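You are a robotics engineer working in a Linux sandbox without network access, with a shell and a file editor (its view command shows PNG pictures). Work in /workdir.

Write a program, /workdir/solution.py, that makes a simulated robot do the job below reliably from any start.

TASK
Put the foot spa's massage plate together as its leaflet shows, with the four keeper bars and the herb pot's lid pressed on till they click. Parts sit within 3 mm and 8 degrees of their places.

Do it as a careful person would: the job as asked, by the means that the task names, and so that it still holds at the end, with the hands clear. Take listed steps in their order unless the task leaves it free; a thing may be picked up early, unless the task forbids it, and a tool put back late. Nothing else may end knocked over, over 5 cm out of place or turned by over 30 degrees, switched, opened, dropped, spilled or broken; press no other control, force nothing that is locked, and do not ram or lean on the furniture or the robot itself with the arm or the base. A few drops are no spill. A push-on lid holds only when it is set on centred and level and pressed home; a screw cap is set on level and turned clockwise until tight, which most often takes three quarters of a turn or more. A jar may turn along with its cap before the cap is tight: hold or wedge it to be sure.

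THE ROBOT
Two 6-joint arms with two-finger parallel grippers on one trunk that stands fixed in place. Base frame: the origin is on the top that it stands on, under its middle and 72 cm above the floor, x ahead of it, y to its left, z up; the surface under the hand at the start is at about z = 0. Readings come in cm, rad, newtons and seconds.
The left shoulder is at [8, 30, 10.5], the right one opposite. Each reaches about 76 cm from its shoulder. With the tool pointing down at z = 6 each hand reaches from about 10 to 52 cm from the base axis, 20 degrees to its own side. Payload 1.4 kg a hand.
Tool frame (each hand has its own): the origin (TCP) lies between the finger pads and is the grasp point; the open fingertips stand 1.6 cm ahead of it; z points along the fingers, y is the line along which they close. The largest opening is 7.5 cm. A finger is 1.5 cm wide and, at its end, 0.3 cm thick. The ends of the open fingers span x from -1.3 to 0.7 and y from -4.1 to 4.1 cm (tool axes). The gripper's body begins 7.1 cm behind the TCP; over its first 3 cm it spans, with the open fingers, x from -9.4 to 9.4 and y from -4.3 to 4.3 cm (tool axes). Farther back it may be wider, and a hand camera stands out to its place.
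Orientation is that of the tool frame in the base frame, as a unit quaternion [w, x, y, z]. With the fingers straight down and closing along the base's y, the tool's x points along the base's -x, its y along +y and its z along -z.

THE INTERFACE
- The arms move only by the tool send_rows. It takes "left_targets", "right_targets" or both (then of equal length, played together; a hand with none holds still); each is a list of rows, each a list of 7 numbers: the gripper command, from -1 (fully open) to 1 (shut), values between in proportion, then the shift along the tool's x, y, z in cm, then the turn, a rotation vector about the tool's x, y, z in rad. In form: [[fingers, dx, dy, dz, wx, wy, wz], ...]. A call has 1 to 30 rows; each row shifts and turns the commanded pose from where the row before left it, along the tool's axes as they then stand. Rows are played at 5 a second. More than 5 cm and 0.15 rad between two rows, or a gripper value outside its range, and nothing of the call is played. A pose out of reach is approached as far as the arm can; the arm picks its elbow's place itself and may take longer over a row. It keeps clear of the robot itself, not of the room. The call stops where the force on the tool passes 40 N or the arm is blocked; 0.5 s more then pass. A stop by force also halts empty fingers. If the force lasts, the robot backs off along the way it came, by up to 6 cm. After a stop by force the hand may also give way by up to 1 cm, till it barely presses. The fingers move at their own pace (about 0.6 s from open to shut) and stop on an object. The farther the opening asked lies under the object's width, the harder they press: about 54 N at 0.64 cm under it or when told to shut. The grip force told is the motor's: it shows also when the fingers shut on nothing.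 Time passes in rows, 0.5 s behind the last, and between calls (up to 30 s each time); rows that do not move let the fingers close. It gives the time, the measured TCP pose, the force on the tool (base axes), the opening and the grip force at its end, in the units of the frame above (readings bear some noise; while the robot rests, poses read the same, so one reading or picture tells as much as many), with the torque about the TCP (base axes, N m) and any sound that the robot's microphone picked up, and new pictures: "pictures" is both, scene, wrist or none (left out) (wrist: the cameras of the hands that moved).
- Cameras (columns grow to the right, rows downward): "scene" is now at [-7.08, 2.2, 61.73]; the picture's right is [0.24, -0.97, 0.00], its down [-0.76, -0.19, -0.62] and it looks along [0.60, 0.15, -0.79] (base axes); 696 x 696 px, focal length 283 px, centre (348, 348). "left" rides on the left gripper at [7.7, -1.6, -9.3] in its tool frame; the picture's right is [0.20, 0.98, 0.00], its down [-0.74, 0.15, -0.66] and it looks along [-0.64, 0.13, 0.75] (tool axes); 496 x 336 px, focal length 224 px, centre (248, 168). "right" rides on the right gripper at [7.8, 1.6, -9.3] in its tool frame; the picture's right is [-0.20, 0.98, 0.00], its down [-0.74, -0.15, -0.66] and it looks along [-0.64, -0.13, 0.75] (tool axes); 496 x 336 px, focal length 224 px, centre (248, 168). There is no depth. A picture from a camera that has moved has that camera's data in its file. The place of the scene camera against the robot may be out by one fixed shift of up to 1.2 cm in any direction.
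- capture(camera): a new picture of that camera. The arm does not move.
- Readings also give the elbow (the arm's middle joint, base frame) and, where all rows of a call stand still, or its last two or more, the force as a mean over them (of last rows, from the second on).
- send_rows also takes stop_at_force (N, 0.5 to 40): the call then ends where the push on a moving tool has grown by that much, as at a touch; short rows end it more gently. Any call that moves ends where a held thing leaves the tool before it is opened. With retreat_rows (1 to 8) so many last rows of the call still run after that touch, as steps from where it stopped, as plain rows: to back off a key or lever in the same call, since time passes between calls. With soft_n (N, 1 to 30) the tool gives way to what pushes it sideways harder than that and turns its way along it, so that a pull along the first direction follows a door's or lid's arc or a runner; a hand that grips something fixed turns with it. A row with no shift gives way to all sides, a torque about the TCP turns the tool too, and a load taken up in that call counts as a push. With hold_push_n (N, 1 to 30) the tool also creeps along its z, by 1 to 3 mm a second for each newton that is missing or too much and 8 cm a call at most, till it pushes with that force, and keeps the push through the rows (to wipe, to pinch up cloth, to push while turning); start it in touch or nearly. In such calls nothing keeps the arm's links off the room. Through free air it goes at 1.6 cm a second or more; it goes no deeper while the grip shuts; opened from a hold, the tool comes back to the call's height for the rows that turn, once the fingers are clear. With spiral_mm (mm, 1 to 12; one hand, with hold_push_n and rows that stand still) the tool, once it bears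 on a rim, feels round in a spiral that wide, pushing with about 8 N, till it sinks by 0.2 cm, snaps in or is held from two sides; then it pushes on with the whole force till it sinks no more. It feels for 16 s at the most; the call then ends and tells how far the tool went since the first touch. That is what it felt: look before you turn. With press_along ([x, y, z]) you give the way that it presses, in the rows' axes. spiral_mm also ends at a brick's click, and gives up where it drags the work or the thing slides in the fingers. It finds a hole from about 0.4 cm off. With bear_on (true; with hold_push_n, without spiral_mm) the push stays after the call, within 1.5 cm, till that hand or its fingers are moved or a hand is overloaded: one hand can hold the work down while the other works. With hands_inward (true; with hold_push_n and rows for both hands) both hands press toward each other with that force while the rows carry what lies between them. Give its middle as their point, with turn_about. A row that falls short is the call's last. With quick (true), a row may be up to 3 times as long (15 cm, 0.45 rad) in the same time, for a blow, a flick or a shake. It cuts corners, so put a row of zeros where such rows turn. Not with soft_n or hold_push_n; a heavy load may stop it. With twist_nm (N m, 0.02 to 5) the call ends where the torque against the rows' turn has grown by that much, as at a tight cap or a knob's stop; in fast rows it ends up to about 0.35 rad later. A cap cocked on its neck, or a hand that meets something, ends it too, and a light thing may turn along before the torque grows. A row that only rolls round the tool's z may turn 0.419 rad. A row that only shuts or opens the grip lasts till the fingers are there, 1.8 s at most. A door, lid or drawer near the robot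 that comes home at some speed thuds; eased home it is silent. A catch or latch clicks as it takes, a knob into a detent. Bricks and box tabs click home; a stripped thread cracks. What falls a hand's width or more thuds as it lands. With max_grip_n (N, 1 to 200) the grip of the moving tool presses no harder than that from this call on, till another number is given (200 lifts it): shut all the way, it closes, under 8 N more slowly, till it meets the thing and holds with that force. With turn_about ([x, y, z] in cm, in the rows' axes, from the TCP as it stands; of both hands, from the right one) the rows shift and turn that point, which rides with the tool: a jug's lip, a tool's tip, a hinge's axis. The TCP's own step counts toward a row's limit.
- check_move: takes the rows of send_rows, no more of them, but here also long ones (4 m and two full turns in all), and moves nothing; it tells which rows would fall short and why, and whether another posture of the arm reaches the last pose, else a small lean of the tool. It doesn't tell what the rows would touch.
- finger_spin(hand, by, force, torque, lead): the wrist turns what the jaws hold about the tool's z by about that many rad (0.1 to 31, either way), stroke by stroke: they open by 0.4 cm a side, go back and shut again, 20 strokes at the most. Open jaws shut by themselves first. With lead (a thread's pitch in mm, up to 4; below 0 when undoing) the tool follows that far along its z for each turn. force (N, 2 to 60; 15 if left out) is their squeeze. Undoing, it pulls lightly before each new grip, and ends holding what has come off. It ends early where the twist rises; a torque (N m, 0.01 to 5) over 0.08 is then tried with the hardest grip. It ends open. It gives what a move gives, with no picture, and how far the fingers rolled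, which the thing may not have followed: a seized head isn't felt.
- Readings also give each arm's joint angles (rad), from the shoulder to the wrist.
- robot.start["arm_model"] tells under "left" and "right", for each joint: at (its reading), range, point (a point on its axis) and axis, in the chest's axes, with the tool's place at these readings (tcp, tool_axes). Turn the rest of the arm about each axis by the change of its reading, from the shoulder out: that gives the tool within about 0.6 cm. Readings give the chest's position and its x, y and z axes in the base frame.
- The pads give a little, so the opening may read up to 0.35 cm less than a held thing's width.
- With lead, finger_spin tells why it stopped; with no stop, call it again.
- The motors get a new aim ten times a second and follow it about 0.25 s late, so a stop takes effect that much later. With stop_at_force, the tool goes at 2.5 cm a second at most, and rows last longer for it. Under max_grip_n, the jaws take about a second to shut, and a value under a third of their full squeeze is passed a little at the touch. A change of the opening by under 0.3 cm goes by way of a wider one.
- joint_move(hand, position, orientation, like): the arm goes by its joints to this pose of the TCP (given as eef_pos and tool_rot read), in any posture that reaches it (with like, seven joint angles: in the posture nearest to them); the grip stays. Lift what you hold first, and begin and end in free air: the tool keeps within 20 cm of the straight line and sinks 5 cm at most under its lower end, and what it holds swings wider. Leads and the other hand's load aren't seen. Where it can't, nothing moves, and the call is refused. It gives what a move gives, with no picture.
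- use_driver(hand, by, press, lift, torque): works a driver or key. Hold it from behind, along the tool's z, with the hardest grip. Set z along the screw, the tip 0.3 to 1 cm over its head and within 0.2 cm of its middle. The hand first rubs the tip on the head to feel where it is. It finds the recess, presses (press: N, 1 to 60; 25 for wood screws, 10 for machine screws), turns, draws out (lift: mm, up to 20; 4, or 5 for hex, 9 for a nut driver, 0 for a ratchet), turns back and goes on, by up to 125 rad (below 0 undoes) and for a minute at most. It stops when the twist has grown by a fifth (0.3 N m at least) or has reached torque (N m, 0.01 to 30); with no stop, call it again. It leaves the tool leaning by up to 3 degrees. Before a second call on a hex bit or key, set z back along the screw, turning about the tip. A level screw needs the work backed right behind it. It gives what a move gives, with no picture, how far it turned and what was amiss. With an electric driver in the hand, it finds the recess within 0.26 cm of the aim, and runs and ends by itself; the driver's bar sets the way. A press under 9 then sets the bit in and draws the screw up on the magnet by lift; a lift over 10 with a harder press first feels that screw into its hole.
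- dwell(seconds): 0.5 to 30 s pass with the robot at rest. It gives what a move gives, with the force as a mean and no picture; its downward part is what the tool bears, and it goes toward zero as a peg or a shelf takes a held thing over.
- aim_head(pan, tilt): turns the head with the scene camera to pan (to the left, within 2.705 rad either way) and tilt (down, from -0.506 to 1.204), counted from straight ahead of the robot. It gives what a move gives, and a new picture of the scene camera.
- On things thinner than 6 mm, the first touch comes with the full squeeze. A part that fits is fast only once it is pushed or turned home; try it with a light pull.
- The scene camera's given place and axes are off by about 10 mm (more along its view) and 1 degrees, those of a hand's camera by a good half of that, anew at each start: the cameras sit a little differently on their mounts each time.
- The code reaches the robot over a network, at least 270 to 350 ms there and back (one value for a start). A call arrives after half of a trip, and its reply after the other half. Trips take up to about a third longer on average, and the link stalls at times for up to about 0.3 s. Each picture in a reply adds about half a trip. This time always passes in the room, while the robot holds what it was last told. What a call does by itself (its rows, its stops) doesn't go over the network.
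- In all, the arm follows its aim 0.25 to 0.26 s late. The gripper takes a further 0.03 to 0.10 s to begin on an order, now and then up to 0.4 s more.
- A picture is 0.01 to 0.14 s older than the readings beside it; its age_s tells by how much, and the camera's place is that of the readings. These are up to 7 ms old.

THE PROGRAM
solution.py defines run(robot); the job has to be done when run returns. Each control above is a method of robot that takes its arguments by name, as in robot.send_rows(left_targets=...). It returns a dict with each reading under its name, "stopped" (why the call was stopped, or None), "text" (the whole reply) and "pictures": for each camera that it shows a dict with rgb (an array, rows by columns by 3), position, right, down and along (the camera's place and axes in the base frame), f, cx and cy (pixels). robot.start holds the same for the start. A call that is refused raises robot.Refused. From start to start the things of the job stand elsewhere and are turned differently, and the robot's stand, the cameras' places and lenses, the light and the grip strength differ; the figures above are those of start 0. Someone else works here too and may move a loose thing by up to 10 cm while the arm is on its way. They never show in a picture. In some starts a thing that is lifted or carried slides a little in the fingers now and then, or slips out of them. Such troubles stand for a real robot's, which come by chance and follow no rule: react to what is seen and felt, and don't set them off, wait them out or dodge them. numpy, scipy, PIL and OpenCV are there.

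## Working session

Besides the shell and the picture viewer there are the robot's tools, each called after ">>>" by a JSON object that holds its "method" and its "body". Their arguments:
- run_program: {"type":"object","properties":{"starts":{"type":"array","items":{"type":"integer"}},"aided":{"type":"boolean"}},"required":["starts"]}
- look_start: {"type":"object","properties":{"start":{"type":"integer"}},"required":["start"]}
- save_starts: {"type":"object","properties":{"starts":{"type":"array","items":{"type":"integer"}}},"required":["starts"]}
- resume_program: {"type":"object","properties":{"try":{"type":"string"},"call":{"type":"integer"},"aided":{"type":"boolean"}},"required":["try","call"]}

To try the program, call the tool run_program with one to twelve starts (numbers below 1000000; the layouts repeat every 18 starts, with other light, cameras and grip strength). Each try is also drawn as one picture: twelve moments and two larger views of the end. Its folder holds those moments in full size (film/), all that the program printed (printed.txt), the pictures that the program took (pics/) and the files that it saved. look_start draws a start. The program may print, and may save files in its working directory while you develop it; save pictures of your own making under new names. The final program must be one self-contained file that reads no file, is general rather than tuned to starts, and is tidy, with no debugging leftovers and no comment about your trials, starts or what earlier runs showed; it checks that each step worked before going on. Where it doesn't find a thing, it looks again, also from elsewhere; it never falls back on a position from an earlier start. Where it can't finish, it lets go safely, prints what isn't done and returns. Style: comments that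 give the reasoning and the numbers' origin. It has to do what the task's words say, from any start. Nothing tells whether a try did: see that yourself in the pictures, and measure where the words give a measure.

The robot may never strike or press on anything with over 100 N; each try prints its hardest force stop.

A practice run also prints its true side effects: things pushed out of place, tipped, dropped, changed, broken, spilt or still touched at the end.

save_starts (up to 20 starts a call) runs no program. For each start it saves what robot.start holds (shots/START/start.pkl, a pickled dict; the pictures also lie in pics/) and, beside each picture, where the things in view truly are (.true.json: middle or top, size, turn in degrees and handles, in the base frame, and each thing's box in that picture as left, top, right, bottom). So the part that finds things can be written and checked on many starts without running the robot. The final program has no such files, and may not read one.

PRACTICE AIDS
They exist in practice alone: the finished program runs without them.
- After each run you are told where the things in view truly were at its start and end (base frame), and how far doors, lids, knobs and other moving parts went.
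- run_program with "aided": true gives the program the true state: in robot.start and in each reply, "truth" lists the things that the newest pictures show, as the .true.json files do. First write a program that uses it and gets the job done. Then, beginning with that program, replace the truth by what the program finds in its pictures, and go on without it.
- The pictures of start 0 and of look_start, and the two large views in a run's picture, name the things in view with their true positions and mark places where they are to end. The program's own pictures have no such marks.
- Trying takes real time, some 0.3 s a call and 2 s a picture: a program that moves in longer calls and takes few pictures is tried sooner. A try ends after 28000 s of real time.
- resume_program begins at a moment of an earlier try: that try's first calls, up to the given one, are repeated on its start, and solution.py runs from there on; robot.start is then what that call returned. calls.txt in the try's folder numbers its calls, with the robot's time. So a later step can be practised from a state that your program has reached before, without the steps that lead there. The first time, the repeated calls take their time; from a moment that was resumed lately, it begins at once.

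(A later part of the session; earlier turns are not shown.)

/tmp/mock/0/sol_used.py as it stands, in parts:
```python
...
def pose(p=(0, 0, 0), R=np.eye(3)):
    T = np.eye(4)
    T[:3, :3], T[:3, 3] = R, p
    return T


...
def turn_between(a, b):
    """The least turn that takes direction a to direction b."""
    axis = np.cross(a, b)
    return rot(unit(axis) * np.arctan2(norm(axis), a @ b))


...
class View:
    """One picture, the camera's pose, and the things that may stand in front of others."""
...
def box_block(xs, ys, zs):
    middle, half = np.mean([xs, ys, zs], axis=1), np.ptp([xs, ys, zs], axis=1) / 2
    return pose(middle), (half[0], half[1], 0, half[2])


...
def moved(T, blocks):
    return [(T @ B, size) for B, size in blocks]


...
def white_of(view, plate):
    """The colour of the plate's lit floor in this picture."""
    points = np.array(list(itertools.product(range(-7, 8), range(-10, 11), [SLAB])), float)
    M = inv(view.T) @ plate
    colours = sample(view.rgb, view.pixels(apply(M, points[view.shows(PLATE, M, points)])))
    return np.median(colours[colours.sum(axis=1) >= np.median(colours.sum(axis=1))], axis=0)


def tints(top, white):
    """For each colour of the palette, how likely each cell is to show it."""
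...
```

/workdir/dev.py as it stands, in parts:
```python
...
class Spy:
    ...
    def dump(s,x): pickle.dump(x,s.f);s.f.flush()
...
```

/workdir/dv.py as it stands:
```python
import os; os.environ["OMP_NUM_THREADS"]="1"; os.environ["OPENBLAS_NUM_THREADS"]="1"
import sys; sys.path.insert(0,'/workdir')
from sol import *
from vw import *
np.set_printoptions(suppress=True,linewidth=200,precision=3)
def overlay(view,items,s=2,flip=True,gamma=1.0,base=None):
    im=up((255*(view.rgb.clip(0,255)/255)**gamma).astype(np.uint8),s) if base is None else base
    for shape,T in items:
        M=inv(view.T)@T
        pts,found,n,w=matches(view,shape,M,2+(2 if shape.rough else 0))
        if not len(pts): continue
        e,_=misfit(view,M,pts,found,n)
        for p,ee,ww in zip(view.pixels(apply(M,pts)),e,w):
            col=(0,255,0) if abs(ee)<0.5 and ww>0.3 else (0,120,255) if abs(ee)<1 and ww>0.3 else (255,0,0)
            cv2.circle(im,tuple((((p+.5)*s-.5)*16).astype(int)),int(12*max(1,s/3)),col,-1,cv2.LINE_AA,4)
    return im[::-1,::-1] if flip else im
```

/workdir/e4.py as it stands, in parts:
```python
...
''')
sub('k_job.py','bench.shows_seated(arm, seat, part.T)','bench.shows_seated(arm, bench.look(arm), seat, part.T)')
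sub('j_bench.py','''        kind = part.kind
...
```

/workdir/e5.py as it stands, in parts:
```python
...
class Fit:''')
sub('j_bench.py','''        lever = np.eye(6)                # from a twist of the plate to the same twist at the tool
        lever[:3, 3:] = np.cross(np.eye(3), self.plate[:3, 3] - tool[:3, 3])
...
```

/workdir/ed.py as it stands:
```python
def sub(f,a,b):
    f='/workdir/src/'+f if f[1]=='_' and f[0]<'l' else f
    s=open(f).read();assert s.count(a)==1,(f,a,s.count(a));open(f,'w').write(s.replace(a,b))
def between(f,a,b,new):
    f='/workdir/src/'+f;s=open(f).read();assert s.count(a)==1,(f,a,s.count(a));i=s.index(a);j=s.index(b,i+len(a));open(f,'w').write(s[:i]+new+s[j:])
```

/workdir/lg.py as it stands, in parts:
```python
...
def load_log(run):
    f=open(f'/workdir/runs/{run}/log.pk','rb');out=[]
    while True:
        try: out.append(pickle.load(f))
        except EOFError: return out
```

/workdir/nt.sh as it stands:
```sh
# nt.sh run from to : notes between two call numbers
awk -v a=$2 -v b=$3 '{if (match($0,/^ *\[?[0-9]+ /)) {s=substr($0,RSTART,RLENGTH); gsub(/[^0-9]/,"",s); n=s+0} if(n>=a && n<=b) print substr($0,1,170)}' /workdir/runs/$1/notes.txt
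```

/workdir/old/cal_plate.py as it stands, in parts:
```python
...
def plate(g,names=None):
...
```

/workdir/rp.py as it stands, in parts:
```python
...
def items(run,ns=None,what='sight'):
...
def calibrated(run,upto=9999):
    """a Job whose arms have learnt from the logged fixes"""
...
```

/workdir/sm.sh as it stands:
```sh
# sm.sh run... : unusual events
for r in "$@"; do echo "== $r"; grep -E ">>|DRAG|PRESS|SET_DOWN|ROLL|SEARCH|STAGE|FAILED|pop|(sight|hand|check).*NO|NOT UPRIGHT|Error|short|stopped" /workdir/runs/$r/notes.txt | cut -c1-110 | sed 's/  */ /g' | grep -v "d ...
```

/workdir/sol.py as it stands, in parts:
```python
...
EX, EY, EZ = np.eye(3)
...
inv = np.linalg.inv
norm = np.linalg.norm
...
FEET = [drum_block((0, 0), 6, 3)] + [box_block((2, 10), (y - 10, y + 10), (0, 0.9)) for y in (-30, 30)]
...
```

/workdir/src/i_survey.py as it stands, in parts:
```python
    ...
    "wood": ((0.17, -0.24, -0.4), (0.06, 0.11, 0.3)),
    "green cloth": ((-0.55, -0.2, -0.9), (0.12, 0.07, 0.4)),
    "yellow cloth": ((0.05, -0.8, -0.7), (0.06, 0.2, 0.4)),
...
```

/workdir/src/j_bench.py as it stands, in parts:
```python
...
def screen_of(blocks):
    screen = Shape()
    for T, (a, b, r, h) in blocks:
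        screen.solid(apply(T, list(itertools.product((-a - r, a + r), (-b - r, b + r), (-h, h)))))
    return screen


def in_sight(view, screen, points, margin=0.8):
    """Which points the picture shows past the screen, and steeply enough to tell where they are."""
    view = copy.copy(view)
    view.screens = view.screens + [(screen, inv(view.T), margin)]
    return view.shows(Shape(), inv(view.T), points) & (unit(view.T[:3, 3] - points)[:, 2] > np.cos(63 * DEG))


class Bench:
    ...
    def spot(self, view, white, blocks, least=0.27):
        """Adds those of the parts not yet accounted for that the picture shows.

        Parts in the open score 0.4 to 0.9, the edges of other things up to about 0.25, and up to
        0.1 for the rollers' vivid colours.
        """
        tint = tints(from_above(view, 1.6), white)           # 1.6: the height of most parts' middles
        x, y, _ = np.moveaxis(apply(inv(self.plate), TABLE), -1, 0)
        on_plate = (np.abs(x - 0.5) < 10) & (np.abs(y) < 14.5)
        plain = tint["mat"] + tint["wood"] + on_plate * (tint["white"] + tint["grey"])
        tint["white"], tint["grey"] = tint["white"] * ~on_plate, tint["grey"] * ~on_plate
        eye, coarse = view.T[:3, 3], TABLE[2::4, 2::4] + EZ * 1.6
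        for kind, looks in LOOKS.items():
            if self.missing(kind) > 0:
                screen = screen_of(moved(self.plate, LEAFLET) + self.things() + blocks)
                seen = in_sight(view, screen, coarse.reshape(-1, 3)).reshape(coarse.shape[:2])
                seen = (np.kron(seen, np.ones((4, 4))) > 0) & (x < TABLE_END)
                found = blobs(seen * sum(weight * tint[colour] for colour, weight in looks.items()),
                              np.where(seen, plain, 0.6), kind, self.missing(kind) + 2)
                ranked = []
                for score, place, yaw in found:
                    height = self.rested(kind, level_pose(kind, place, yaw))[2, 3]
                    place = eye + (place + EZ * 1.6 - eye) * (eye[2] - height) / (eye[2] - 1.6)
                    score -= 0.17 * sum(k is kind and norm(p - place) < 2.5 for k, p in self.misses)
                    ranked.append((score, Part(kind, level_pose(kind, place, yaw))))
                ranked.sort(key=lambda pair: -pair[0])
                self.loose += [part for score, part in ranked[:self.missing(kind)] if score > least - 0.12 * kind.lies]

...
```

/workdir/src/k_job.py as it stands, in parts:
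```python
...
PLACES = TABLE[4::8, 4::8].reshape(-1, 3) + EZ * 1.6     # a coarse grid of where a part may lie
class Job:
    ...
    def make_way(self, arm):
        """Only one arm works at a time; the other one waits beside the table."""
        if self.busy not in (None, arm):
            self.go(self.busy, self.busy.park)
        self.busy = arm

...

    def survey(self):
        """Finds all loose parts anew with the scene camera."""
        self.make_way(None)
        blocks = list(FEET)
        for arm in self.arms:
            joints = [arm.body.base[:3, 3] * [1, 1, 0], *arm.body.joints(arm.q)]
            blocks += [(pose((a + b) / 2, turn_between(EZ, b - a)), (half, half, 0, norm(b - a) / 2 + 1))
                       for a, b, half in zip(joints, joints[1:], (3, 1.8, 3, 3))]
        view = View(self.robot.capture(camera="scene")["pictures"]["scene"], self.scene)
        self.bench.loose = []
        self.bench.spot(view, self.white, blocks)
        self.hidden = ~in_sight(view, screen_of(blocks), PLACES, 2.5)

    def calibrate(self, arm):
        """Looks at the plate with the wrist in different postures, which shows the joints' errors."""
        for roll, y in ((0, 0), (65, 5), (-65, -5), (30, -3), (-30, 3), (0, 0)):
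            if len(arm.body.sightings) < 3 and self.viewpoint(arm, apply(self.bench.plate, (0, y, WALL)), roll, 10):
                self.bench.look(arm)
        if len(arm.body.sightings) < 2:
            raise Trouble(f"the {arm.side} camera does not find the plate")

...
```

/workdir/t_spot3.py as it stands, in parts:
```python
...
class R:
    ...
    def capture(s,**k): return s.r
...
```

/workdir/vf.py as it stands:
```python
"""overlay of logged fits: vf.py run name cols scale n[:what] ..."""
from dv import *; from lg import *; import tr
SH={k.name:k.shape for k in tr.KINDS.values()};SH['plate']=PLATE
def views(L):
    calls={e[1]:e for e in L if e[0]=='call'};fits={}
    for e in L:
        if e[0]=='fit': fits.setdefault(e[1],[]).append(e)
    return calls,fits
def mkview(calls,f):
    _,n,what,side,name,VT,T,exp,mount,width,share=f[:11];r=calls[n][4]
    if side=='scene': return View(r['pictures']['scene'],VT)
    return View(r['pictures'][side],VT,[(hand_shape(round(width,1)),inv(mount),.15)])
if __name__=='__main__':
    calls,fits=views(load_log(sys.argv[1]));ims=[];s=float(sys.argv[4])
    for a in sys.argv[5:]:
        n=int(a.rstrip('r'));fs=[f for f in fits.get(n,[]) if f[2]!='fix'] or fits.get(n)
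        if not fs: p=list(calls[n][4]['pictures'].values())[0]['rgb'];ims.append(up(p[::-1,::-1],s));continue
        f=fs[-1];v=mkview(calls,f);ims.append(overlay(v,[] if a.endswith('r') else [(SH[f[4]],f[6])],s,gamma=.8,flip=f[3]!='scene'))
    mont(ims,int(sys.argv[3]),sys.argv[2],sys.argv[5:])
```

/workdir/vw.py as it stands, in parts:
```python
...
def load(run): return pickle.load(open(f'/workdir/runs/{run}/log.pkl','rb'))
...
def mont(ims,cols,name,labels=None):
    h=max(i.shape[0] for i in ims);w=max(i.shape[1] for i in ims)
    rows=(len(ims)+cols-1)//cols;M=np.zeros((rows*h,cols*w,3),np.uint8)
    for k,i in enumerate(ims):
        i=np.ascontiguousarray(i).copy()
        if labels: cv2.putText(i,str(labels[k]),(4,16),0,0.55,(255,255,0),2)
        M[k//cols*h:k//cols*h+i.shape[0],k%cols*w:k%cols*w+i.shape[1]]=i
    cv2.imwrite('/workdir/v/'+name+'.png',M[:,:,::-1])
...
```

>>> {"method": "run_program", "body": {"starts": [49,50,51,52,53,54], "aided": true}}

```text
start 49: the program ran to its end; ended at 984 s after 350 calls; force stops 0; side effects: none; picture: runs/021_start49/film.png
truly, at the start (base frame, cm): ribbed brown roller middle [51.4, 3.5, 2.6], turned -90.0 degrees; ribbed brown roller middle [39.4, -41.5, 2.6], turned -90.0 degrees; knobbed orange roller middle [51.4, -41.5, 2.6], turned -90.0 degrees; knobbed orange roller middle [39.4, 3.5, 2.6], turned -90.0 degrees; fluted teal roller middle [45.4, 3.5, 2.6], turned -90.0 degrees; fluted teal roller middle [45.4, -41.5, 2.6], turned -90.0 degrees; pumice disc middle [20.6, -12.7, 2.4], turned -81.0 degrees; herb pot middle [16.9, -21.1, 1.4], turned 115.0 degrees; keeper bar middle [21.2, -34.2, 1.4], turned -111.0 degrees; keeper bar middle [18.4, 2.3, 1.1], turned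 37.0 degrees; keeper bar middle [35.0, -42.5, 1.5], turned 177.0 degrees; keeper bar middle [22.9, -27.1, 1.5], turned 82.0 degrees; herb pot lid middle [27.4, 10.7, 1.4], turned 96.0 degrees; yellow t-shirt middle [34.6, 25.4, 3.0]; massage plate middle [45.3, -19.0, 2.8], turned -90.0 degrees; massage work board middle [38.5, -19.0, 1.4], turned -90.0 degrees
truly, at the end (base frame, cm): ribbed brown roller middle [40.3, -10.9, 3.3], turned -90.0 degrees; ribbed brown roller middle [40.4, -26.9, 3.3], turned 90.0 degrees; knobbed orange roller middle [45.3, -26.9, 3.3], turned 90.0 degrees; knobbed orange roller middle [45.3, -11.0, 3.3], turned -90.0 degrees; fluted teal roller middle [50.3, -11.1, 3.3], turned -90.0 degrees; fluted teal roller middle [50.4, -27.0, 3.3], turned -90.0 degrees; pumice disc middle [41.3, -19.0, 3.2], turned -150.0 degrees; herb pot middle [49.3, -19.1, 2.9], turned 55.0 degrees; keeper bar middle [45.3, -7.5, 4.5], turned -91.0 degrees; keeper bar middle [45.3, -30.5, 4.5], turned -90.0 degrees; keeper bar middle [45.3, -14.5, 4.5], turned -90.0 degrees; keeper bar middle [45.3, -23.5, 4.5], turned 90.0 degrees; herb pot lid middle [49.3, -19.1, 4.6], turned 75.0 degrees; green t-shirt middle [33.9, -61.0, 2.6]; yellow t-shirt middle [34.6, 25.4, 3.0]; massage work board middle [38.5, -19.0, 1.4], turned -90.0 degrees
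truly, parts that move: flat batteries drawer slides from 0 (shut) to 90 (open) mm: 0 at the start, 0 to 0 on the way, 0 at the end
[242] trouble: the keeper bar slipped out of the fingers
[350] done: all parts are in place, and the bars and the lid clicked

start 50: the program ran to its end; ended at 883 s after 332 calls; force stops 0; side effects: none; picture: runs/021_start50/film.png
truly, at the start (base frame, cm): ribbed brown roller middle [51.4, 23.5, 2.6], turned -90.0 degrees; ribbed brown roller middle [39.4, -21.5, 2.6], turned -90.0 degrees; knobbed orange roller middle [51.4, -21.5, 2.6], turned -90.0 degrees; knobbed orange roller middle [39.4, 23.5, 2.6], turned -90.0 degrees; fluted teal roller middle [45.4, 23.5, 2.6], turned -90.0 degrees; fluted teal roller middle [45.4, -21.5, 2.6], turned -90.0 degrees; pumice disc middle [16.0, -13.5, 1.7], turned -106.0 degrees; herb pot middle [25.0, -6.7, 2.3], turned -79.0 degrees; keeper bar middle [31.5, -18.5, 1.5], turned 3.0 degrees; keeper bar middle [27.6, 22.3, 1.5], turned 171.0 degrees; keeper bar middle [25.5, -18.5, 1.5], turned -3.0 degrees; keeper bar middle [18.4, 21.1, 0.6], turned -168.0 degrees; herb pot lid middle [8.2, -8.8, 0.8], turned 108.0 degrees; green t-shirt middle [33.9, -41.0, 2.6]; yellow t-shirt middle [34.6, 45.4, 3.0]; folded child's t-shirt middle [59.0, -44.0, 3.1], turned -89.0 degrees
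truly, at the end (base frame, cm): ribbed brown roller middle [40.3, 9.1, 3.3], turned -90.0 degrees; ribbed brown roller middle [40.4, -7.0, 3.3], turned -90.0 degrees; knobbed orange roller middle [45.4, -7.0, 3.3], turned 90.0 degrees; knobbed orange roller middle [45.4, 9.0, 3.3], turned -90.0 degrees; fluted teal roller middle [50.3, 8.9, 3.3], turned 90.0 degrees; fluted teal roller middle [50.4, -7.1, 3.3], turned -90.0 degrees; pumice disc middle [41.4, 1.0, 3.2], turned -104.0 degrees; herb pot middle [49.4, 1.0, 2.9], turned -46.0 degrees; keeper bar middle [45.3, -3.5, 4.5], turned -90.0 degrees; keeper bar middle [45.3, 12.5, 4.5], turned -90.0 degrees; keeper bar middle [45.3, -10.5, 4.5], turned -90.0 degrees; keeper bar middle [45.3, 5.5, 4.5], turned -90.0 degrees; herb pot lid middle [49.4, 1.0, 4.6], turned -61.0 degrees; yellow t-shirt middle [34.6, 45.4, 3.0]; green t-shirt middle [33.9, -41.0, 2.6]
[332] done: all parts are in place, and the bars and the lid clicked

start 51: the program ran to its end; ended at 905 s after 342 calls; force stops 0; side effects: none; picture: runs/021_start51/film.png
truly, at the start (base frame, cm): ribbed brown roller middle [51.4, 13.5, 2.6], turned -90.0 degrees; ribbed brown roller middle [39.4, -31.5, 2.6], turned -90.0 degrees; knobbed orange roller middle [51.4, -31.5, 2.6], turned -90.0 degrees; knobbed orange roller middle [39.4, 13.5, 2.6], turned -90.0 degrees; fluted teal roller middle [45.4, 13.5, 2.6], turned -90.0 degrees; fluted teal roller middle [45.4, -31.5, 2.6], turned -90.0 degrees; pumice disc middle [30.1, 5.4, 2.6], turned 12.0 degrees; herb pot middle [28.1, -19.7, 2.3], turned -157.0 degrees; keeper bar middle [29.9, -30.9, 1.5], turned 134.0 degrees; keeper bar middle [18.8, -13.1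, 1.2], turned 92.0 degrees; keeper bar middle [14.2, -28.6, 0.6], turned 6.0 degrees; keeper bar middle [13.1, -3.0, 0.6], turned 163.0 degrees; herb pot lid middle [24.7, 11.6, 1.7], turned 103.0 degrees; yellow t-shirt middle [34.6, 35.4, 3.0]; massage plate middle [45.3, -9.0, 2.8], turned -90.0 degrees; massage work board middle [38.5, -9.0, 1.4], turned -90.0 degrees
truly, at the end (base frame, cm): ribbed brown roller middle [40.3, -1.0, 3.3], turned 90.0 degrees; ribbed brown roller middle [40.3, -17.0, 3.3], turned -90.0 degrees; knobbed orange roller middle [45.3, -17.0, 3.3], turned -90.0 degrees; knobbed orange roller middle [45.4, -1.0, 3.3], turned -90.0 degrees; fluted teal roller middle [50.3, -1.0, 3.3], turned -91.0 degrees; fluted teal roller middle [50.4, -17.0, 3.3], turned 90.0 degrees; pumice disc middle [41.3, -9.0, 3.2], turned 54.0 degrees; herb pot middle [49.3, -8.9, 2.9], turned -162.0 degrees; keeper bar middle [45.3, -13.5, 4.5], turned 90.0 degrees; keeper bar middle [45.3, -20.5, 4.5], turned 90.0 degrees; keeper bar middle [45.3, 2.5, 4.5], turned -90.0 degrees; keeper bar middle [45.3, -4.5, 4.5], turned 89.0 degrees; herb pot lid middle [49.3, -8.9, 4.6], turned 60.0 degrees; green t-shirt middle [33.9, -51.0, 2.6]; yellow t-shirt middle [34.6, 35.4, 3.0]; folded child's t-shirt middle [59.0, -54.0, 3.1], turned -89.0 degrees
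[342] done: all parts are in place, and the bars and the lid clicked

start 52: the program ran to its end; ended at 1757 s after 498 calls; force stops 0; side effects: none; picture: runs/021_start52/film.png
truly, at the start (base frame, cm): ribbed brown roller middle [51.4, 3.5, 2.6], turned -90.0 degrees; ribbed brown roller middle [39.4, -41.5, 2.6], turned -90.0 degrees; knobbed orange roller middle [51.4, -41.5, 2.6], turned -90.0 degrees; knobbed orange roller middle [39.4, 3.5, 2.6], turned -90.0 degrees; fluted teal roller middle [45.4, 3.5, 2.6], turned -90.0 degrees; fluted teal roller middle [45.4, -41.5, 2.6], turned -90.0 degrees; pumice disc middle [22.7, -14.0, 2.6], turned -1.0 degrees; herb pot middle [16.8, -20.6, 1.4], turned 147.0 degrees; keeper bar middle [13.7, -43.4, 0.6], turned 143.0 degrees; keeper bar middle [31.5, 0.5, 1.5], turned -2.0 degrees; keeper bar middle [27.9, -42.6, 1.5], turned 169.0 degrees; keeper bar middle [21.4, 0.4, 1.4], turned -30.0 degrees; herb pot lid middle [30.1, -24.1, 1.7], turned -117.0 degrees; yellow t-shirt middle [34.6, 25.4, 3.0]; green t-shirt middle [33.9, -61.0, 2.6]; massage work board middle [38.5, -19.0, 1.4], turned -90.0 degrees
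truly, at the end (base frame, cm): ribbed brown roller middle [40.4, -10.9, 3.3], turned -90.0 degrees; ribbed brown roller middle [40.3, -26.9, 3.3], turned 91.0 degrees; knobbed orange roller middle [45.4, -27.0, 3.3], turned 90.0 degrees; knobbed orange roller middle [45.3, -11.0, 3.3], turned -90.0 degrees; fluted teal roller middle [50.3, -11.0, 3.3], turned -89.0 degrees; fluted teal roller middle [50.4, -27.0, 3.3], turned -90.0 degrees; pumice disc middle [22.7, -14.0, 2.6], turned -1.0 degrees; herb pot middle [16.8, -20.6, 1.4], turned 147.0 degrees; keeper bar middle [13.7, -43.4, 0.6], turned 143.0 degrees; keeper bar middle [45.3, -23.5, 4.5], turned -90.0 degrees; keeper bar middle [45.3, -14.5, 4.5], turned -90.0 degrees; keeper bar middle [45.3, -30.5, 4.5], turned -90.0 degrees; herb pot lid middle [30.1, -24.1, 1.7], turned -117.0 degrees; green t-shirt middle [33.9, -61.0, 2.6]; yellow t-shirt middle [34.6, 25.4, 3.0]; massage work board middle [38.5, -19.0, 1.4], turned -90.0 degrees
truly, parts that move: flat batteries drawer slides from 0 (shut) to 90 (open) mm: 0 at the start, 0 to 0 on the way, 0 at the end
[215] trouble: the keeper bar is not where it was seen
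[223] trouble: the keeper bar is not where it was seen
[268] trouble: no keeper bar was found
[276] trouble: the keeper bar is not where it was seen
[321] trouble: no keeper bar was found
[329] trouble: the keeper bar is not where it was seen
[374] trouble: no keeper bar was found
[382] trouble: the keeper bar is not where it was seen
[427] trouble: no keeper bar was found
[439] trouble: no hand can get at the keeper bar
[484] trouble: no keeper bar was found
[496] trouble: no hand can get at the keeper bar
[498] not done: 1 x keeper bar, 1 x herb pot, 1 x pumice disc, 1 x herb pot lid

start 53: the program ran to its end; ended at 817 s after 315 calls; force stops 0; side effects: none; picture: runs/021_start53/film.png
truly, at the start (base frame, cm): ribbed brown roller middle [51.4, 23.5, 2.6], turned -90.0 degrees; ribbed brown roller middle [39.4, -21.5, 2.6], turned -90.0 degrees; knobbed orange roller middle [51.4, -21.5, 2.6], turned -90.0 degrees; knobbed orange roller middle [39.4, 23.5, 2.6], turned -90.0 degrees; fluted teal roller middle [45.4, 23.5, 2.6], turned -90.0 degrees; fluted teal roller middle [45.4, -21.5, 2.6], turned -90.0 degrees; pumice disc middle [23.1, 1.5, 2.6], turned 27.0 degrees; herb pot middle [32.7, 1.1, 2.3], turned -56.0 degrees; keeper bar middle [18.4, -18.8, 1.1], turned 145.0 degrees; keeper bar middle [31.5, 20.5, 1.5], turned -2.0 degrees; keeper bar middle [16.6, -5.5, 1.1], turned -102.0 degrees; keeper bar middle [10.7, 7.7, 0.6], turned -169.0 degrees; herb pot lid middle [32.4, -17.4, 1.7], turned -121.0 degrees; green t-shirt middle [33.9, -41.0, 2.6]; yellow t-shirt middle [34.6, 45.4, 3.0]; folded child's t-shirt middle [59.0, -44.0, 3.1], turned -89.0 degrees
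truly, at the end (base frame, cm): ribbed brown roller middle [40.3, 9.0, 3.3], turned -90.0 degrees; ribbed brown roller middle [40.3, -7.0, 3.3], turned -90.0 degrees; knobbed orange roller middle [45.3, -7.0, 3.3], turned 91.0 degrees; knobbed orange roller middle [45.4, 9.0, 3.3], turned -90.0 degrees; fluted teal roller middle [50.3, 9.0, 3.3], turned 90.0 degrees; fluted teal roller middle [50.4, -7.1, 3.3], turned -90.0 degrees; pumice disc middle [41.3, 1.0, 3.2], turned 3.0 degrees; herb pot middle [49.4, 1.0, 2.9], turned -41.0 degrees; keeper bar middle [45.3, 5.5, 4.5], turned -90.0 degrees; keeper bar middle [45.3, 12.5, 4.5], turned 90.0 degrees; keeper bar middle [45.3, -3.5, 4.5], turned 90.0 degrees; keeper bar middle [45.4, -10.5, 4.5], turned 90.0 degrees; herb pot lid middle [49.4, 1.0, 4.6], turned -92.0 degrees; yellow t-shirt middle [34.6, 45.4, 3.0]; green t-shirt middle [33.9, -41.0, 2.6]
[315] done: all parts are in place, and the bars and the lid clicked

start 54: the program ran to its end; ended at 1089 s after 393 calls; force stops 0; side effects: none; picture: runs/021_start54/film.png
truly, at the start (base frame, cm): ribbed brown roller middle [51.4, 33.5, 2.6], turned -90.0 degrees; ribbed brown roller middle [39.4, -11.5, 2.6], turned -90.0 degrees; knobbed orange roller middle [51.4, -11.5, 2.6], turned -90.0 degrees; knobbed orange roller middle [39.4, 33.5, 2.6], turned -90.0 degrees; fluted teal roller middle [45.4, 33.5, 2.6], turned -90.0 degrees; fluted teal roller middle [45.4, -11.5, 2.6], turned -90.0 degrees; pumice disc middle [66.7, 36.8, 1.7], turned 164.0 degrees; herb pot middle [30.5, -12.8, 2.3], turned -177.0 degrees; keeper bar middle [10.2, 6.8, 0.6], turned -171.0 degrees; keeper bar middle [23.9, 40.4, 1.3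], turned 78.0 degrees; keeper bar middle [17.1, -13.1, 1.1], turned -60.0 degrees; keeper bar middle [16.0, 27.6, 0.6], turned -29.0 degrees; herb pot lid middle [25.3, 32.3, 1.7], turned 133.0 degrees; green t-shirt middle [33.9, -31.0, 2.6]; folded child's t-shirt middle [59.0, -34.0, 3.1], turned -89.0 degrees; massage plate middle [45.3, 11.0, 2.8], turned -90.0 degrees
truly, at the end (base frame, cm): ribbed brown roller middle [40.4, 19.0, 3.3], turned -90.0 degrees; ribbed brown roller middle [40.4, 2.9, 3.3], turned -90.0 degrees; knobbed orange roller middle [45.4, 2.9, 3.3], turned -90.0 degrees; knobbed orange roller middle [45.4, 18.9, 3.3], turned 90.0 degrees; fluted teal roller middle [50.4, 18.9, 3.3], turned 90.0 degrees; fluted teal roller middle [50.3, 2.8, 3.3], turned -90.0 degrees; pumice disc middle [41.3, 10.9, 3.2], turned 111.0 degrees; herb pot middle [49.4, 10.9, 2.9], turned -150.0 degrees; keeper bar middle [45.3, 15.4, 4.5], turned -90.0 degrees; keeper bar middle [45.3, 22.4, 4.5], turned 89.0 degrees; keeper bar middle [45.3, -0.6, 4.5], turned -91.0 degrees; keeper bar middle [45.3, 6.4, 4.5], turned -90.0 degrees; herb pot lid middle [49.4, 10.9, 4.6], turned 104.0 degrees; yellow t-shirt middle [34.6, 55.4, 3.0]; green t-shirt middle [33.9, -31.0, 2.6]
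truly, parts that move: flat batteries drawer slides from 0 (shut) to 90 (open) mm: 0 at the start, 0 to 0 on the way, 0 at the end
[393] done: all parts are in place, and the bars and the lid clicked
```

```bash
cd /workdir; bash nt.sh 021_start52 0 8 | cut -c1-400 | head -8;  bash nt.sh 021_start52 205 285 | grep -v " fix " ; bash nt.sh 021_start52 427 500 | grep -v " fix \|missing keeper bar$"; bash sm.sh 021_start49 021_start50 021_start51 021_start53 021_start54
```

```text
  3 spot brown[52.9 3.2 2.4] brown[40.8 -42.7 2.4] orange[40.6 3.0 2.4] orange[52.9 -42.7 2.4] teal[46.7 3.2 2.4] teal[47.2 -42.7 2.4] pot[18.1 -21.3 1.4] lid[31.7 -25.0 
4 t7 CALIBRATE
   6 fix r 0.83/649 (8.4 -3.5 2.9 | 1.1 -1.8 1.5)
   8 fix r 0.84/425 (0.8 -1.3 -1.0 | -0.4 0.3 -0.1)
  208 lower [46.4 -15.0 4.5] tilt 14 pitch 11 side 5 roll 21 (0.2 -0.6 12.4 | 0.1 -0.0 0.1)
    [209 t560.1] heard: snap
   lowered in 1 (0.5 -0.1 -0.5 | 0.2 -0.3 0.1) [3.7, 1.8, 5.2] True
   215 sight keeper bar 0.44/104 NO
215 t573 >> trouble: the keeper bar is not where it was seen
215 t573 RECOVER
  219 spot pot[18.1 -21.3 1.4] lid[31.7 -25.0 1.7] bar[47.1 -0.5 1.5] pumice[23.7 -14.5 2.6] | missing
   223 sight keeper bar 0.53/58 NO
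223 t600 >> trouble: the keeper bar is not where it was seen
223 t600 RECOVER
  228 spot pot[18.1 -21.3 1.4] lid[31.7 -25.0 1.7] pumice[23.7 -14.5 2.6] | missing keeper bar
228 t631 INSPECT keeper bar [46.4 -8.0 4.5] filled=False
   231 check 0.66/128 (5.0 0.0 1.7 | 7.3 -0.0 0.0) NO
   231 sight keeper bar 0.86/43 NO
   233 check 0.50/108 (-1.6 0.7 -2.0 | 1.1 2.7 -0.3) NO
   233 sight keeper bar 0.91/34 NO
233 t672 SEARCH
  237 spot | missing keeper bar
  241 spot | missing keeper bar
  245 spot | missing keeper bar
  249 spot | missing keeper bar
  253 spot | missing keeper bar
  256 spot | missing keeper bar
  259 spot | missing keeper bar
  263 spot | missing keeper bar
  267 spot | missing keeper bar
    [268 t786.7] right hand would fall short: row 12, 13, 14, 15, 16, 17, 18, 19, 20 (row 12: the arm would meet the other arm; short by 3.2 cm and 0.14 rad; no clear pos
268 t787 >> trouble: no keeper bar was found
268 t787 RECOVER
  272 spot pot[18.1 -21.3 1.4] lid[31.7 -25.0 1.7] bar[47.1 -0.5 1.5] pumice[23.7 -14.5 2.6] | missing
   276 sight keeper bar 0.50/103 NO
276 t814 >> trouble: the keeper bar is not where it was seen
276 t814 RECOVER
  281 spot pot[18.1 -21.3 1.4] lid[31.7 -25.0 1.7] pumice[23.7 -14.5 2.6] | missing keeper bar
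281 t842 INSPECT keeper bar [46.4 -8.0 4.5] filled=False
   284 check 0.71/128 (3.6 -0.5 4.0 | 8.0 -1.4 -0.3) NO
   284 sight keeper bar 0.83/60 NO
    [427 t1417.7] right hand would fall short: row 12, 13, 14, 15, 16, 17, 18, 19, 20 (row 12: the arm would meet the other arm; short by 2.9 cm and 0.122 rad; no clear p
427 t1418 >> trouble: no keeper bar was found
427 t1418 RECOVER
  431 spot pot[18.1 -21.3 1.4] lid[31.7 -25.0 1.7] bar[47.1 -0.5 1.5] pumice[23.7 -14.5 2.6] | missing
431 t1432 DRAG
   434 sight keeper bar 0.52/88 NO
   439 sight keeper bar 0.52/102 NO
439 t1482 >> trouble: no hand can get at the keeper bar
439 t1482 RECOVER
444 t1509 INSPECT keeper bar [46.4 -8.0 4.5] filled=False
   447 check 0.67/128 (5.2 -0.2 3.9 | 6.8 0.9 0.0) NO
   447 sight keeper bar 0.94/36 NO
   449 check 0.46/100 (-4.5 4.2 0.2 | -0.1 2.1 0.5) NO
   449 sight keeper bar 1.00/9 NO
449 t1545 SEARCH
    [484 t1671.8] right hand would fall short: row 12, 13, 14, 15, 16, 17, 18, 19, 20 (row 12: the arm would meet the other arm; short by 3.0 cm and 0.122 rad; no clear p
484 t1672 >> trouble: no keeper bar was found
484 t1672 RECOVER
  488 spot pot[18.1 -21.3 1.4] lid[31.7 -25.0 1.7] bar[47.1 -0.5 1.5] pumice[23.7 -14.5 2.6] | missing
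488 t1684 DRAG
   491 sight keeper bar 0.53/79 NO
   496 sight keeper bar 0.54/79 NO
496 t1732 >> trouble: no hand can get at the keeper bar
498 t1757 >> not done: 1 x keeper bar, 1 x herb pot, 1 x pumice disc, 1 x herb pot lid
cpu 572.8143294270001 t 1757.1
== 021_start49
179 t483 SET_DOWN; 188 check 0.50/121 (-0.2 -1.3 -3.7 | -2.3 -1.4 0.1) NO; 188 sight keeper bar 0.92/13 NO; 190 check 0.45/115 (-0.4 0.6 -1.8 | 2.5 0.7 -0.4) NO; 190 sight keeper bar 0.97/16 NO; 192 check 0.50/128 (1.2 0.9 -3.1 | 0.8 -4.3 0.9) NO; 192 sight keeper bar 0.86/14 NO; 195 check 0.55/113 (1.7 -2.1 -1.4 | -0.8 -3.6 -0.9) NO; 195 sight keeper bar 0.95/20 NO; [242 t710.4] stopped: stopped in row 8 (right hand): the held thing left the tool; the commanded pose is n;242 t710 >> trouble: the keeper bar slipped out of the fingers;319 t900 SET_DOWN;
== 021_start50
 201 sight keeper bar 0.85/61 (-1.0 -4.0 0.0 | 0.1 -0.3 0.1)[19.1 21.2 0.6] NOT UPRIGHT; 204 sight keeper bar 0.89/88 (-0.8 4.5 0.6 | -0.1 -0.1 0.2)[19.0 21.7 0.6] NOT UPRIGHT;210 t571 ROLL;
== 021_start51
 233 sight keeper bar 0.89/37 (2.8 -33.6 0.0 | -0.0 0.2 0.1)[13.1 -28.6 0.6] NOT UPRIGHT; [234 t616.5] right hand would fall short: row 22 (row 22: the arm would meet the robot's body; short by 0.; [235 t616.5] right hand would fall short: row 13, 16 (row 13: the arm would meet the robot's body; short b;244 t648 SET_DOWN;
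== 021_start53

== 021_start54
 [204 t554.8] heard: pop;205 t557 PRESS;246 t667 SET_DOWN; [272 t733.9] heard: snap, pop;275 t740 PRESS; lowered in 5 (-1.3 -1.9 -2.6 | -2.4 0.3 0.1) [-0.2, 11.1, 20.9] FAILED;286 t766 PRESS;306 t831 SET_DOWN;343 t931 SET_DOWN;
```

```bash
cd /workdir && cat > t4.py <<'E'
from rp import *
L=load_log('021_start52');calls,fits=views(L)
ims=[];names=[]
sc=calls[219][4]['pictures']['scene'];ims.append(up(sc['rgb'][250:586,250:696].copy(),1));names.append('219')
for n in (237,241,245,249,253,256,259,263,267):
    p=list(calls[n][4]['pictures'].items())[0];ims.append(p[1]['rgb'][::-1,::-1].copy());names.append(f'{n} {p[0]}');print(n,p[0],calls[n][4][p[0]+'_eef_pos'])
mont(ims,3,'a',names)
E
python3 t4.py; grep -m1 spot runs/021_start52/notes.txt; grep -h " spot " runs/01[234]_start16/notes.txt | cut -c1-330
```

```text
237 left [27.51, 41.46, 18.27]
241 right [20.97, -48.06, 18.81]
245 left [30.01, 30.93, 18.41]
249 right [27.43, -39.97, 18.69]
253 left [27.67, 20.12, 18.61]
256 left [27.84, 20.48, 18.59]
259 left [21.18, 11.42, 19.08]
263 right [35.65, -43.95, 18.48]
267 left [26.97, 4.55, 19.13]
  3 spot brown[52.9 3.2 2.4] brown[40.8 -42.7 2.4] orange[40.6 3.0 2.4] orange[52.9 -42.7 2.4] teal[46.7 3.2 2.4] teal[47.2 -42.7 2.4] pot[18.1 -21.3 1.4] lid[31.7 -25.0 1.7] bar[29.3 -43.4 1.5] bar[32.6 0.0 1.5] bar[22.6 -0.3 1.5] bar[31.6 -38.1 1.5] pumice[23.7 -14.5 2.6] | missing
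  3 spot brown[52.4 2.5 2.4] brown[40.3 -43.4 2.4] orange[40.1 2.2 2.4] orange[52.7 -43.2 2.4] teal[46.0 2.5 2.4] teal[46.8 -43.2 2.4] pot[17.8 -22.1 1.4] lid[31.4 -25.7 1.7] bar[29.1 -43.9 1.5] bar[32.4 -0.8 1.5] bar[22.3 -1.0 1.5] pumice[23.7 -15.2 2.6] | missing keeper bar
  78 spot orange[40.1 2.2 2.4] orange[52.7 -43.2 2.4] teal[46.0 2.5 2.4] teal[46.8 -42.9 2.4] pot[17.8 -22.1 1.4] lid[31.4 -25.7 1.7] bar[29.1 -43.9 1.5] bar[32.4 -0.8 1.5] bar[22.3 -1.0 1.5] pumice[23.7 -15.2 2.6] | missing keeper bar
  251 spot | missing keeper bar
  253 spot bar[31.4 -45.8 1.4] | missing
  272 spot pot[17.8 -22.1 1.4] lid[31.4 -25.7 1.7] pumice[23.5 -15.2 2.6] | missing keeper bar
  283 spot pot[17.8 -22.1 1.4] lid[31.4 -25.7 1.7] pumice[23.7 -15.2 2.6] | missing keeper bar
  295 spot pot[17.8 -22.1 1.4] lid[31.4 -25.7 1.7] pumice[23.7 -15.2 2.6] | missing keeper bar
  307 spot pot[17.8 -22.1 1.4] lid[31.4 -25.7 1.7] pumice[23.7 -15.2 2.6] | missing keeper bar
  319 spot pot[17.8 -22.1 1.4] lid[31.4 -25.7 1.7] pumice[23.7 -15.2 2.6] | missing keeper bar
  341 spot pot[17.8 -22.1 1.4] lid[31.4 -25.7 1.7] pumice[23.7 -15.2 2.6] | missing keeper bar
  357 spot pot[17.8 -22.1 1.4] lid[31.4 -25.7 1.7] pumice[23.7 -15.2 2.6] | missing keeper bar
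  3 spot brown[52.4 2.5 2.4] brown[40.3 -43.4 2.4] orange[40.1 2.2 2.4] orange[52.7 -43.2 2.4] teal[46.0 2.5 2.4] teal[46.8 -43.2 2.4] pot[17.8 -22.1 1.4] lid[31.4 -25.7 1.7] bar[29.1 -43.9 1.5] bar[32.4 -0.5 1.5] bar[22.3 -1.0 1.5] pumice[23.7 -15.2 2.6] | missing keeper bar
  242 spot bar[13.3 -46.5 0.6] | missing
```

View /workdir/v/a.png

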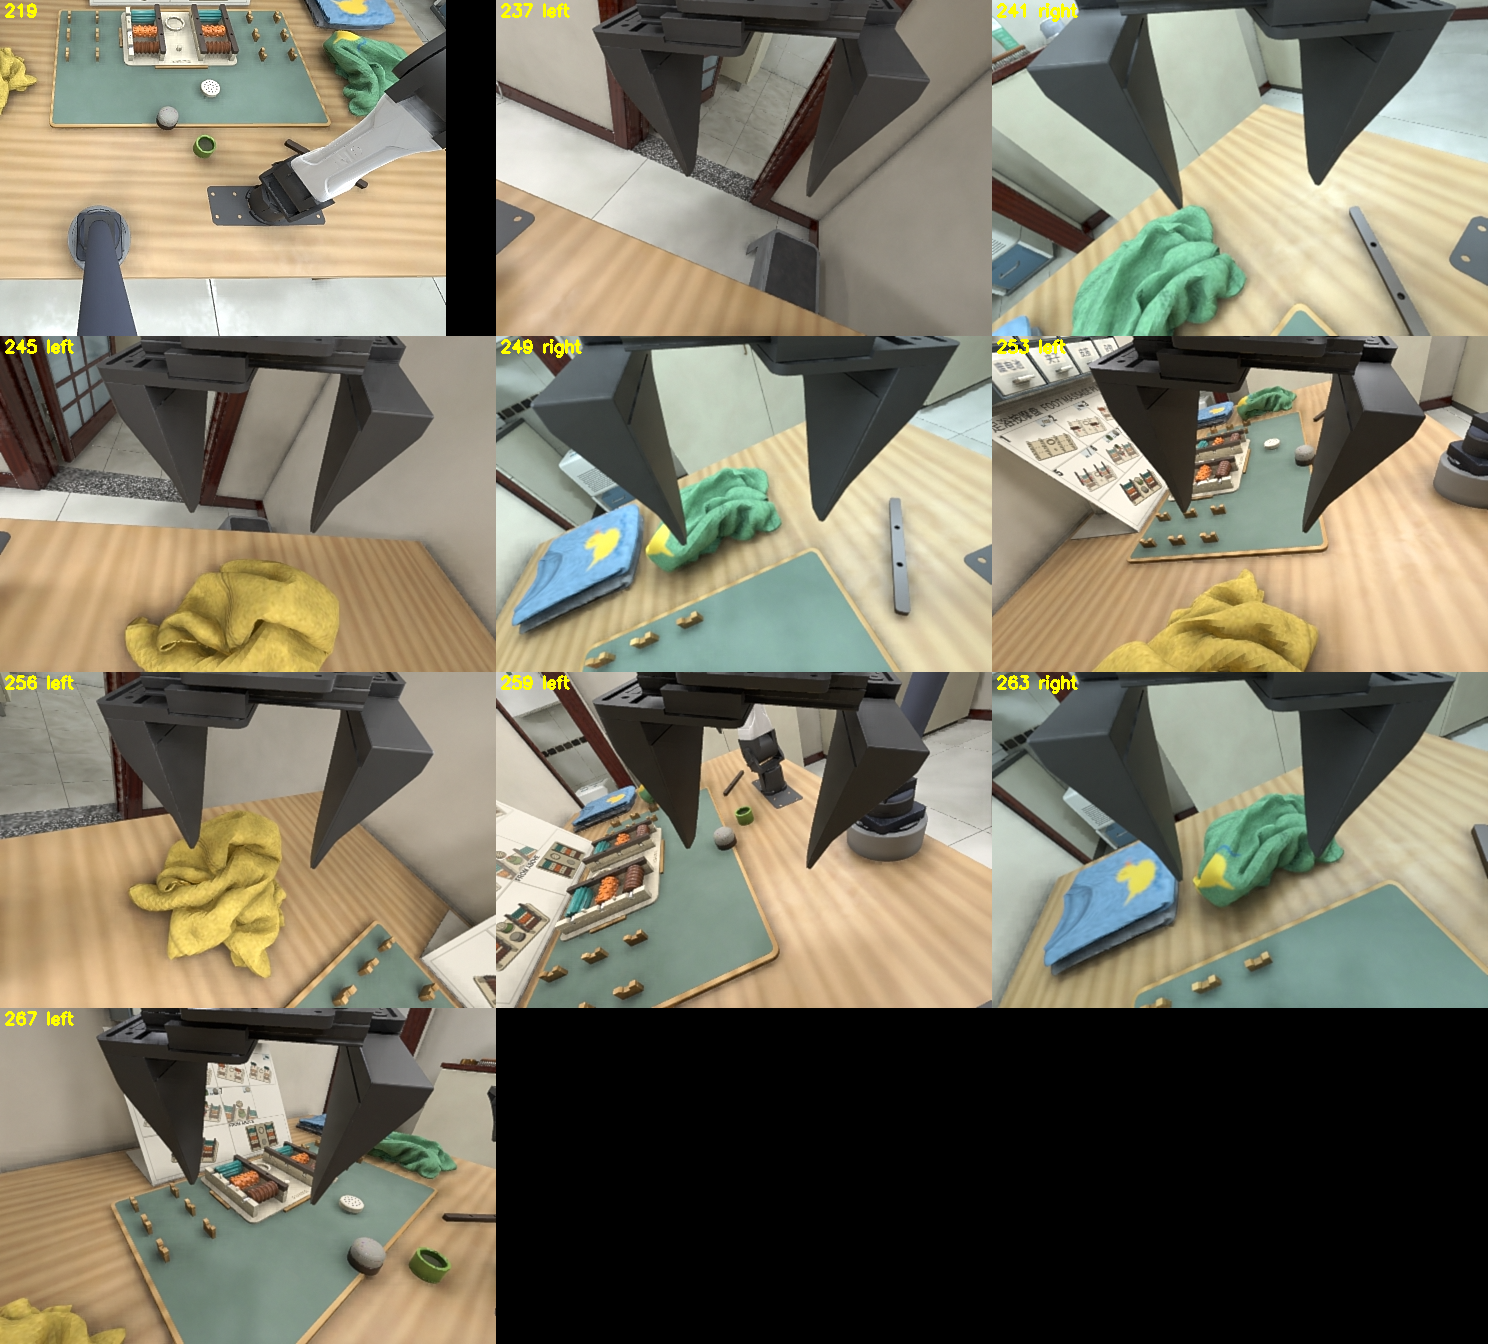

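```bash
cd /workdir && cat > t4.py <<'E'
from rp import *
J,calls,fits=calibrated('021_start52',240);b=J.bench
WH={}
for n in sorted(fits):
    for f in fits[n]:
        if f[2]=='fix' and f[10]>.65 and f[3] not in WH:
            w=mkview(calls,f);w.T=b.plate@inv(f[6])@w.T;WH[f[3]]=white_of(w,b.plate);print(n,f[3],WH[f[3]])
for n,pts in ((241,[(1380,265),(1390,280),(1368,235),(1300,250)]),(249,[(899,545),(900,590),(850,560)])):
    rgb=calls[n][4]['pictures']['right']['rgb'][::-1,::-1]
    for u,v in pts:
        c=rgb[v%336,u%496].astype(float);t=tints(c[None,None],WH['right']);log=np.log(c/WH['right']+.03)
        print(n,c,(np.array([log[0]-log[1],log[2]-log[1],log.mean()])).round(2),{k:round(float(x[0,0]),2) for k,x in t.items() if x[0,0]>.05})
E
python3 t4.py; ls t_spot*.py; cat t_spot3.py | head -50
```

```text
6 right [207.037 217.093 199.113]
36 left [246.526 234.766 209.421]
241 [134. 138. 137.] [ 0.02  0.08 -0.38] {'grey': 0.94}
241 [129. 132. 129.] [ 0.02  0.06 -0.42] {'grey': 0.95}
241 [150. 159. 162.] [-0.01  0.1  -0.24] {'grey': 0.82, 'white': 0.16}
241 [232. 222. 192.] [ 0.09 -0.06  0.06] {'grey': 0.11, 'white': 0.77, 'wood': 0.1}
249 [176. 189. 197.] [-0.02  0.12 -0.07] {'grey': 0.54, 'white': 0.44}
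249 [152. 162. 166.] [-0.02  0.11 -0.22] {'grey': 0.79, 'white': 0.19}
249 [234. 228. 198.] [ 0.07 -0.05  0.08] {'grey': 0.08, 'white': 0.87}
t_spot.py
t_spot2.py
t_spot3.py
from dv import *; import tr,time,sol
S=pickle.load(open('scenes.pkl','rb'))
class R:
    Refused=Exception
    def __init__(s,st,r): s.start=st;s.r=r
    def aim_head(s,**k): return s.r
    def capture(s,**k): return s.r
    def send_rows(s,**k): return s.r
ob=sol.blobs
def blobs(tint,plain,kind,count):
    f=ob(tint,plain,kind,count);n=count-2
    print(kind.name[:3]+kind.name[-1],' '.join(f'{100*s:.0f}' for s,p,y in f[max(n-2,0):n]),'/',f'{100*f[n][0]:.0f}',end=' | ')
    return f
sol.blobs=blobs
for k in list(S)[:16]:
    st,r,r1=S[k];print(k[9:],end=': ')
    J=Job(R(st,r));J.begin();J.survey();print()
```

```bash
cd /workdir && python3 - <<'E'
from ed import *
sub('i_survey.py','''    "green cloth":''','''    "glare on wood": ((0.09, -0.09, 0), (0.035, 0.05, 0.17)),
    "green cloth":''')
sub('j_bench.py','''plain = tint["mat"] + tint["wood"] + on_plate * (tint["white"] + tint["grey"])''','''plain = tint["mat"] + tint["wood"] + tint["glare on wood"] + on_plate * (tint["white"] + tint["grey"])''')
between('k_job.py','''    def survey(self):''','''    def calibrate(self, arm):''','''    def glance(self):
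        """Adds the parts that the scene camera shows past the arms; gives which of the PLACES it cannot see."""
        blocks = list(FEET)
        for arm in self.arms:
            joints = [arm.body.base[:3, 3] * [1, 1, 0], *arm.body.joints(arm.q)]
            blocks += [(pose((a + b) / 2, turn_between(EZ, b - a)), (half, half, 0, norm(b - a) / 2 + 1))
                       for a, b, half in zip(joints, joints[1:], (3, 1.8, 3, 3))]
            blocks += moved(arm.tool, [box_block((-10, 11), (-6, 6), (-17, 2))])
        view = View(self.robot.capture(camera="scene")["pictures"]["scene"], self.scene)
        self.bench.spot(view, self.white, blocks)
        return ~in_sight(view, screen_of(blocks), PLACES, 2.5)

    def survey(self):
        """Finds all loose parts anew with the scene camera."""
        self.make_way(None)
        self.bench.loose = []
        self.hidden = self.glance()

''')
E
grep -n "def between" -A8 ed.py; grep -n "def calibrate" -B3 -A2 src/k_job.py; cat > t10.py <<'E'
from vf import *
import glob
out={}
for p in sorted(glob.glob('runs/0[12][0-9]*/log.pk')):
    run=p.split('/')[1];f=open(p,'rb');E=[]
    try:
        while len(E)<8: E.append(pickle.load(f))
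    except EOFError: pass
    C={e[2]:e[4] for e in E[::-1] if e[0]=='call'}
    if 'capture' in C and 'aim_head' in C and E[0][1].get('truth') and 'scene' in C['capture']['pictures']: out[run]=(E[0][1],C['send_rows'],C['aim_head'],C['capture'])
print(len(out));pickle.dump(out,open('scenes.pkl','wb'))
E
python3 t10.py; python3 build.py
```

```text
4:def between(f,a,b,new):
5-    f='/workdir/src/'+f;s=open(f).read();assert s.count(a)==1,(f,a,s.count(a));i=s.index(a);j=s.index(b,i+len(a));open(f,'w').write(s[:i]+new+s[j:])
75-        self.bench.loose = []
76-        self.hidden = self.glance()
77-
78:    def calibrate(self, arm):
79-        """Looks at the plate with the wrist in different postures, which shows the joints' errors."""
80-        for roll, y in ((0, 0), (65, 5), (-65, -5), (30, -3), (-30, 3), (0, 0)):
42
```

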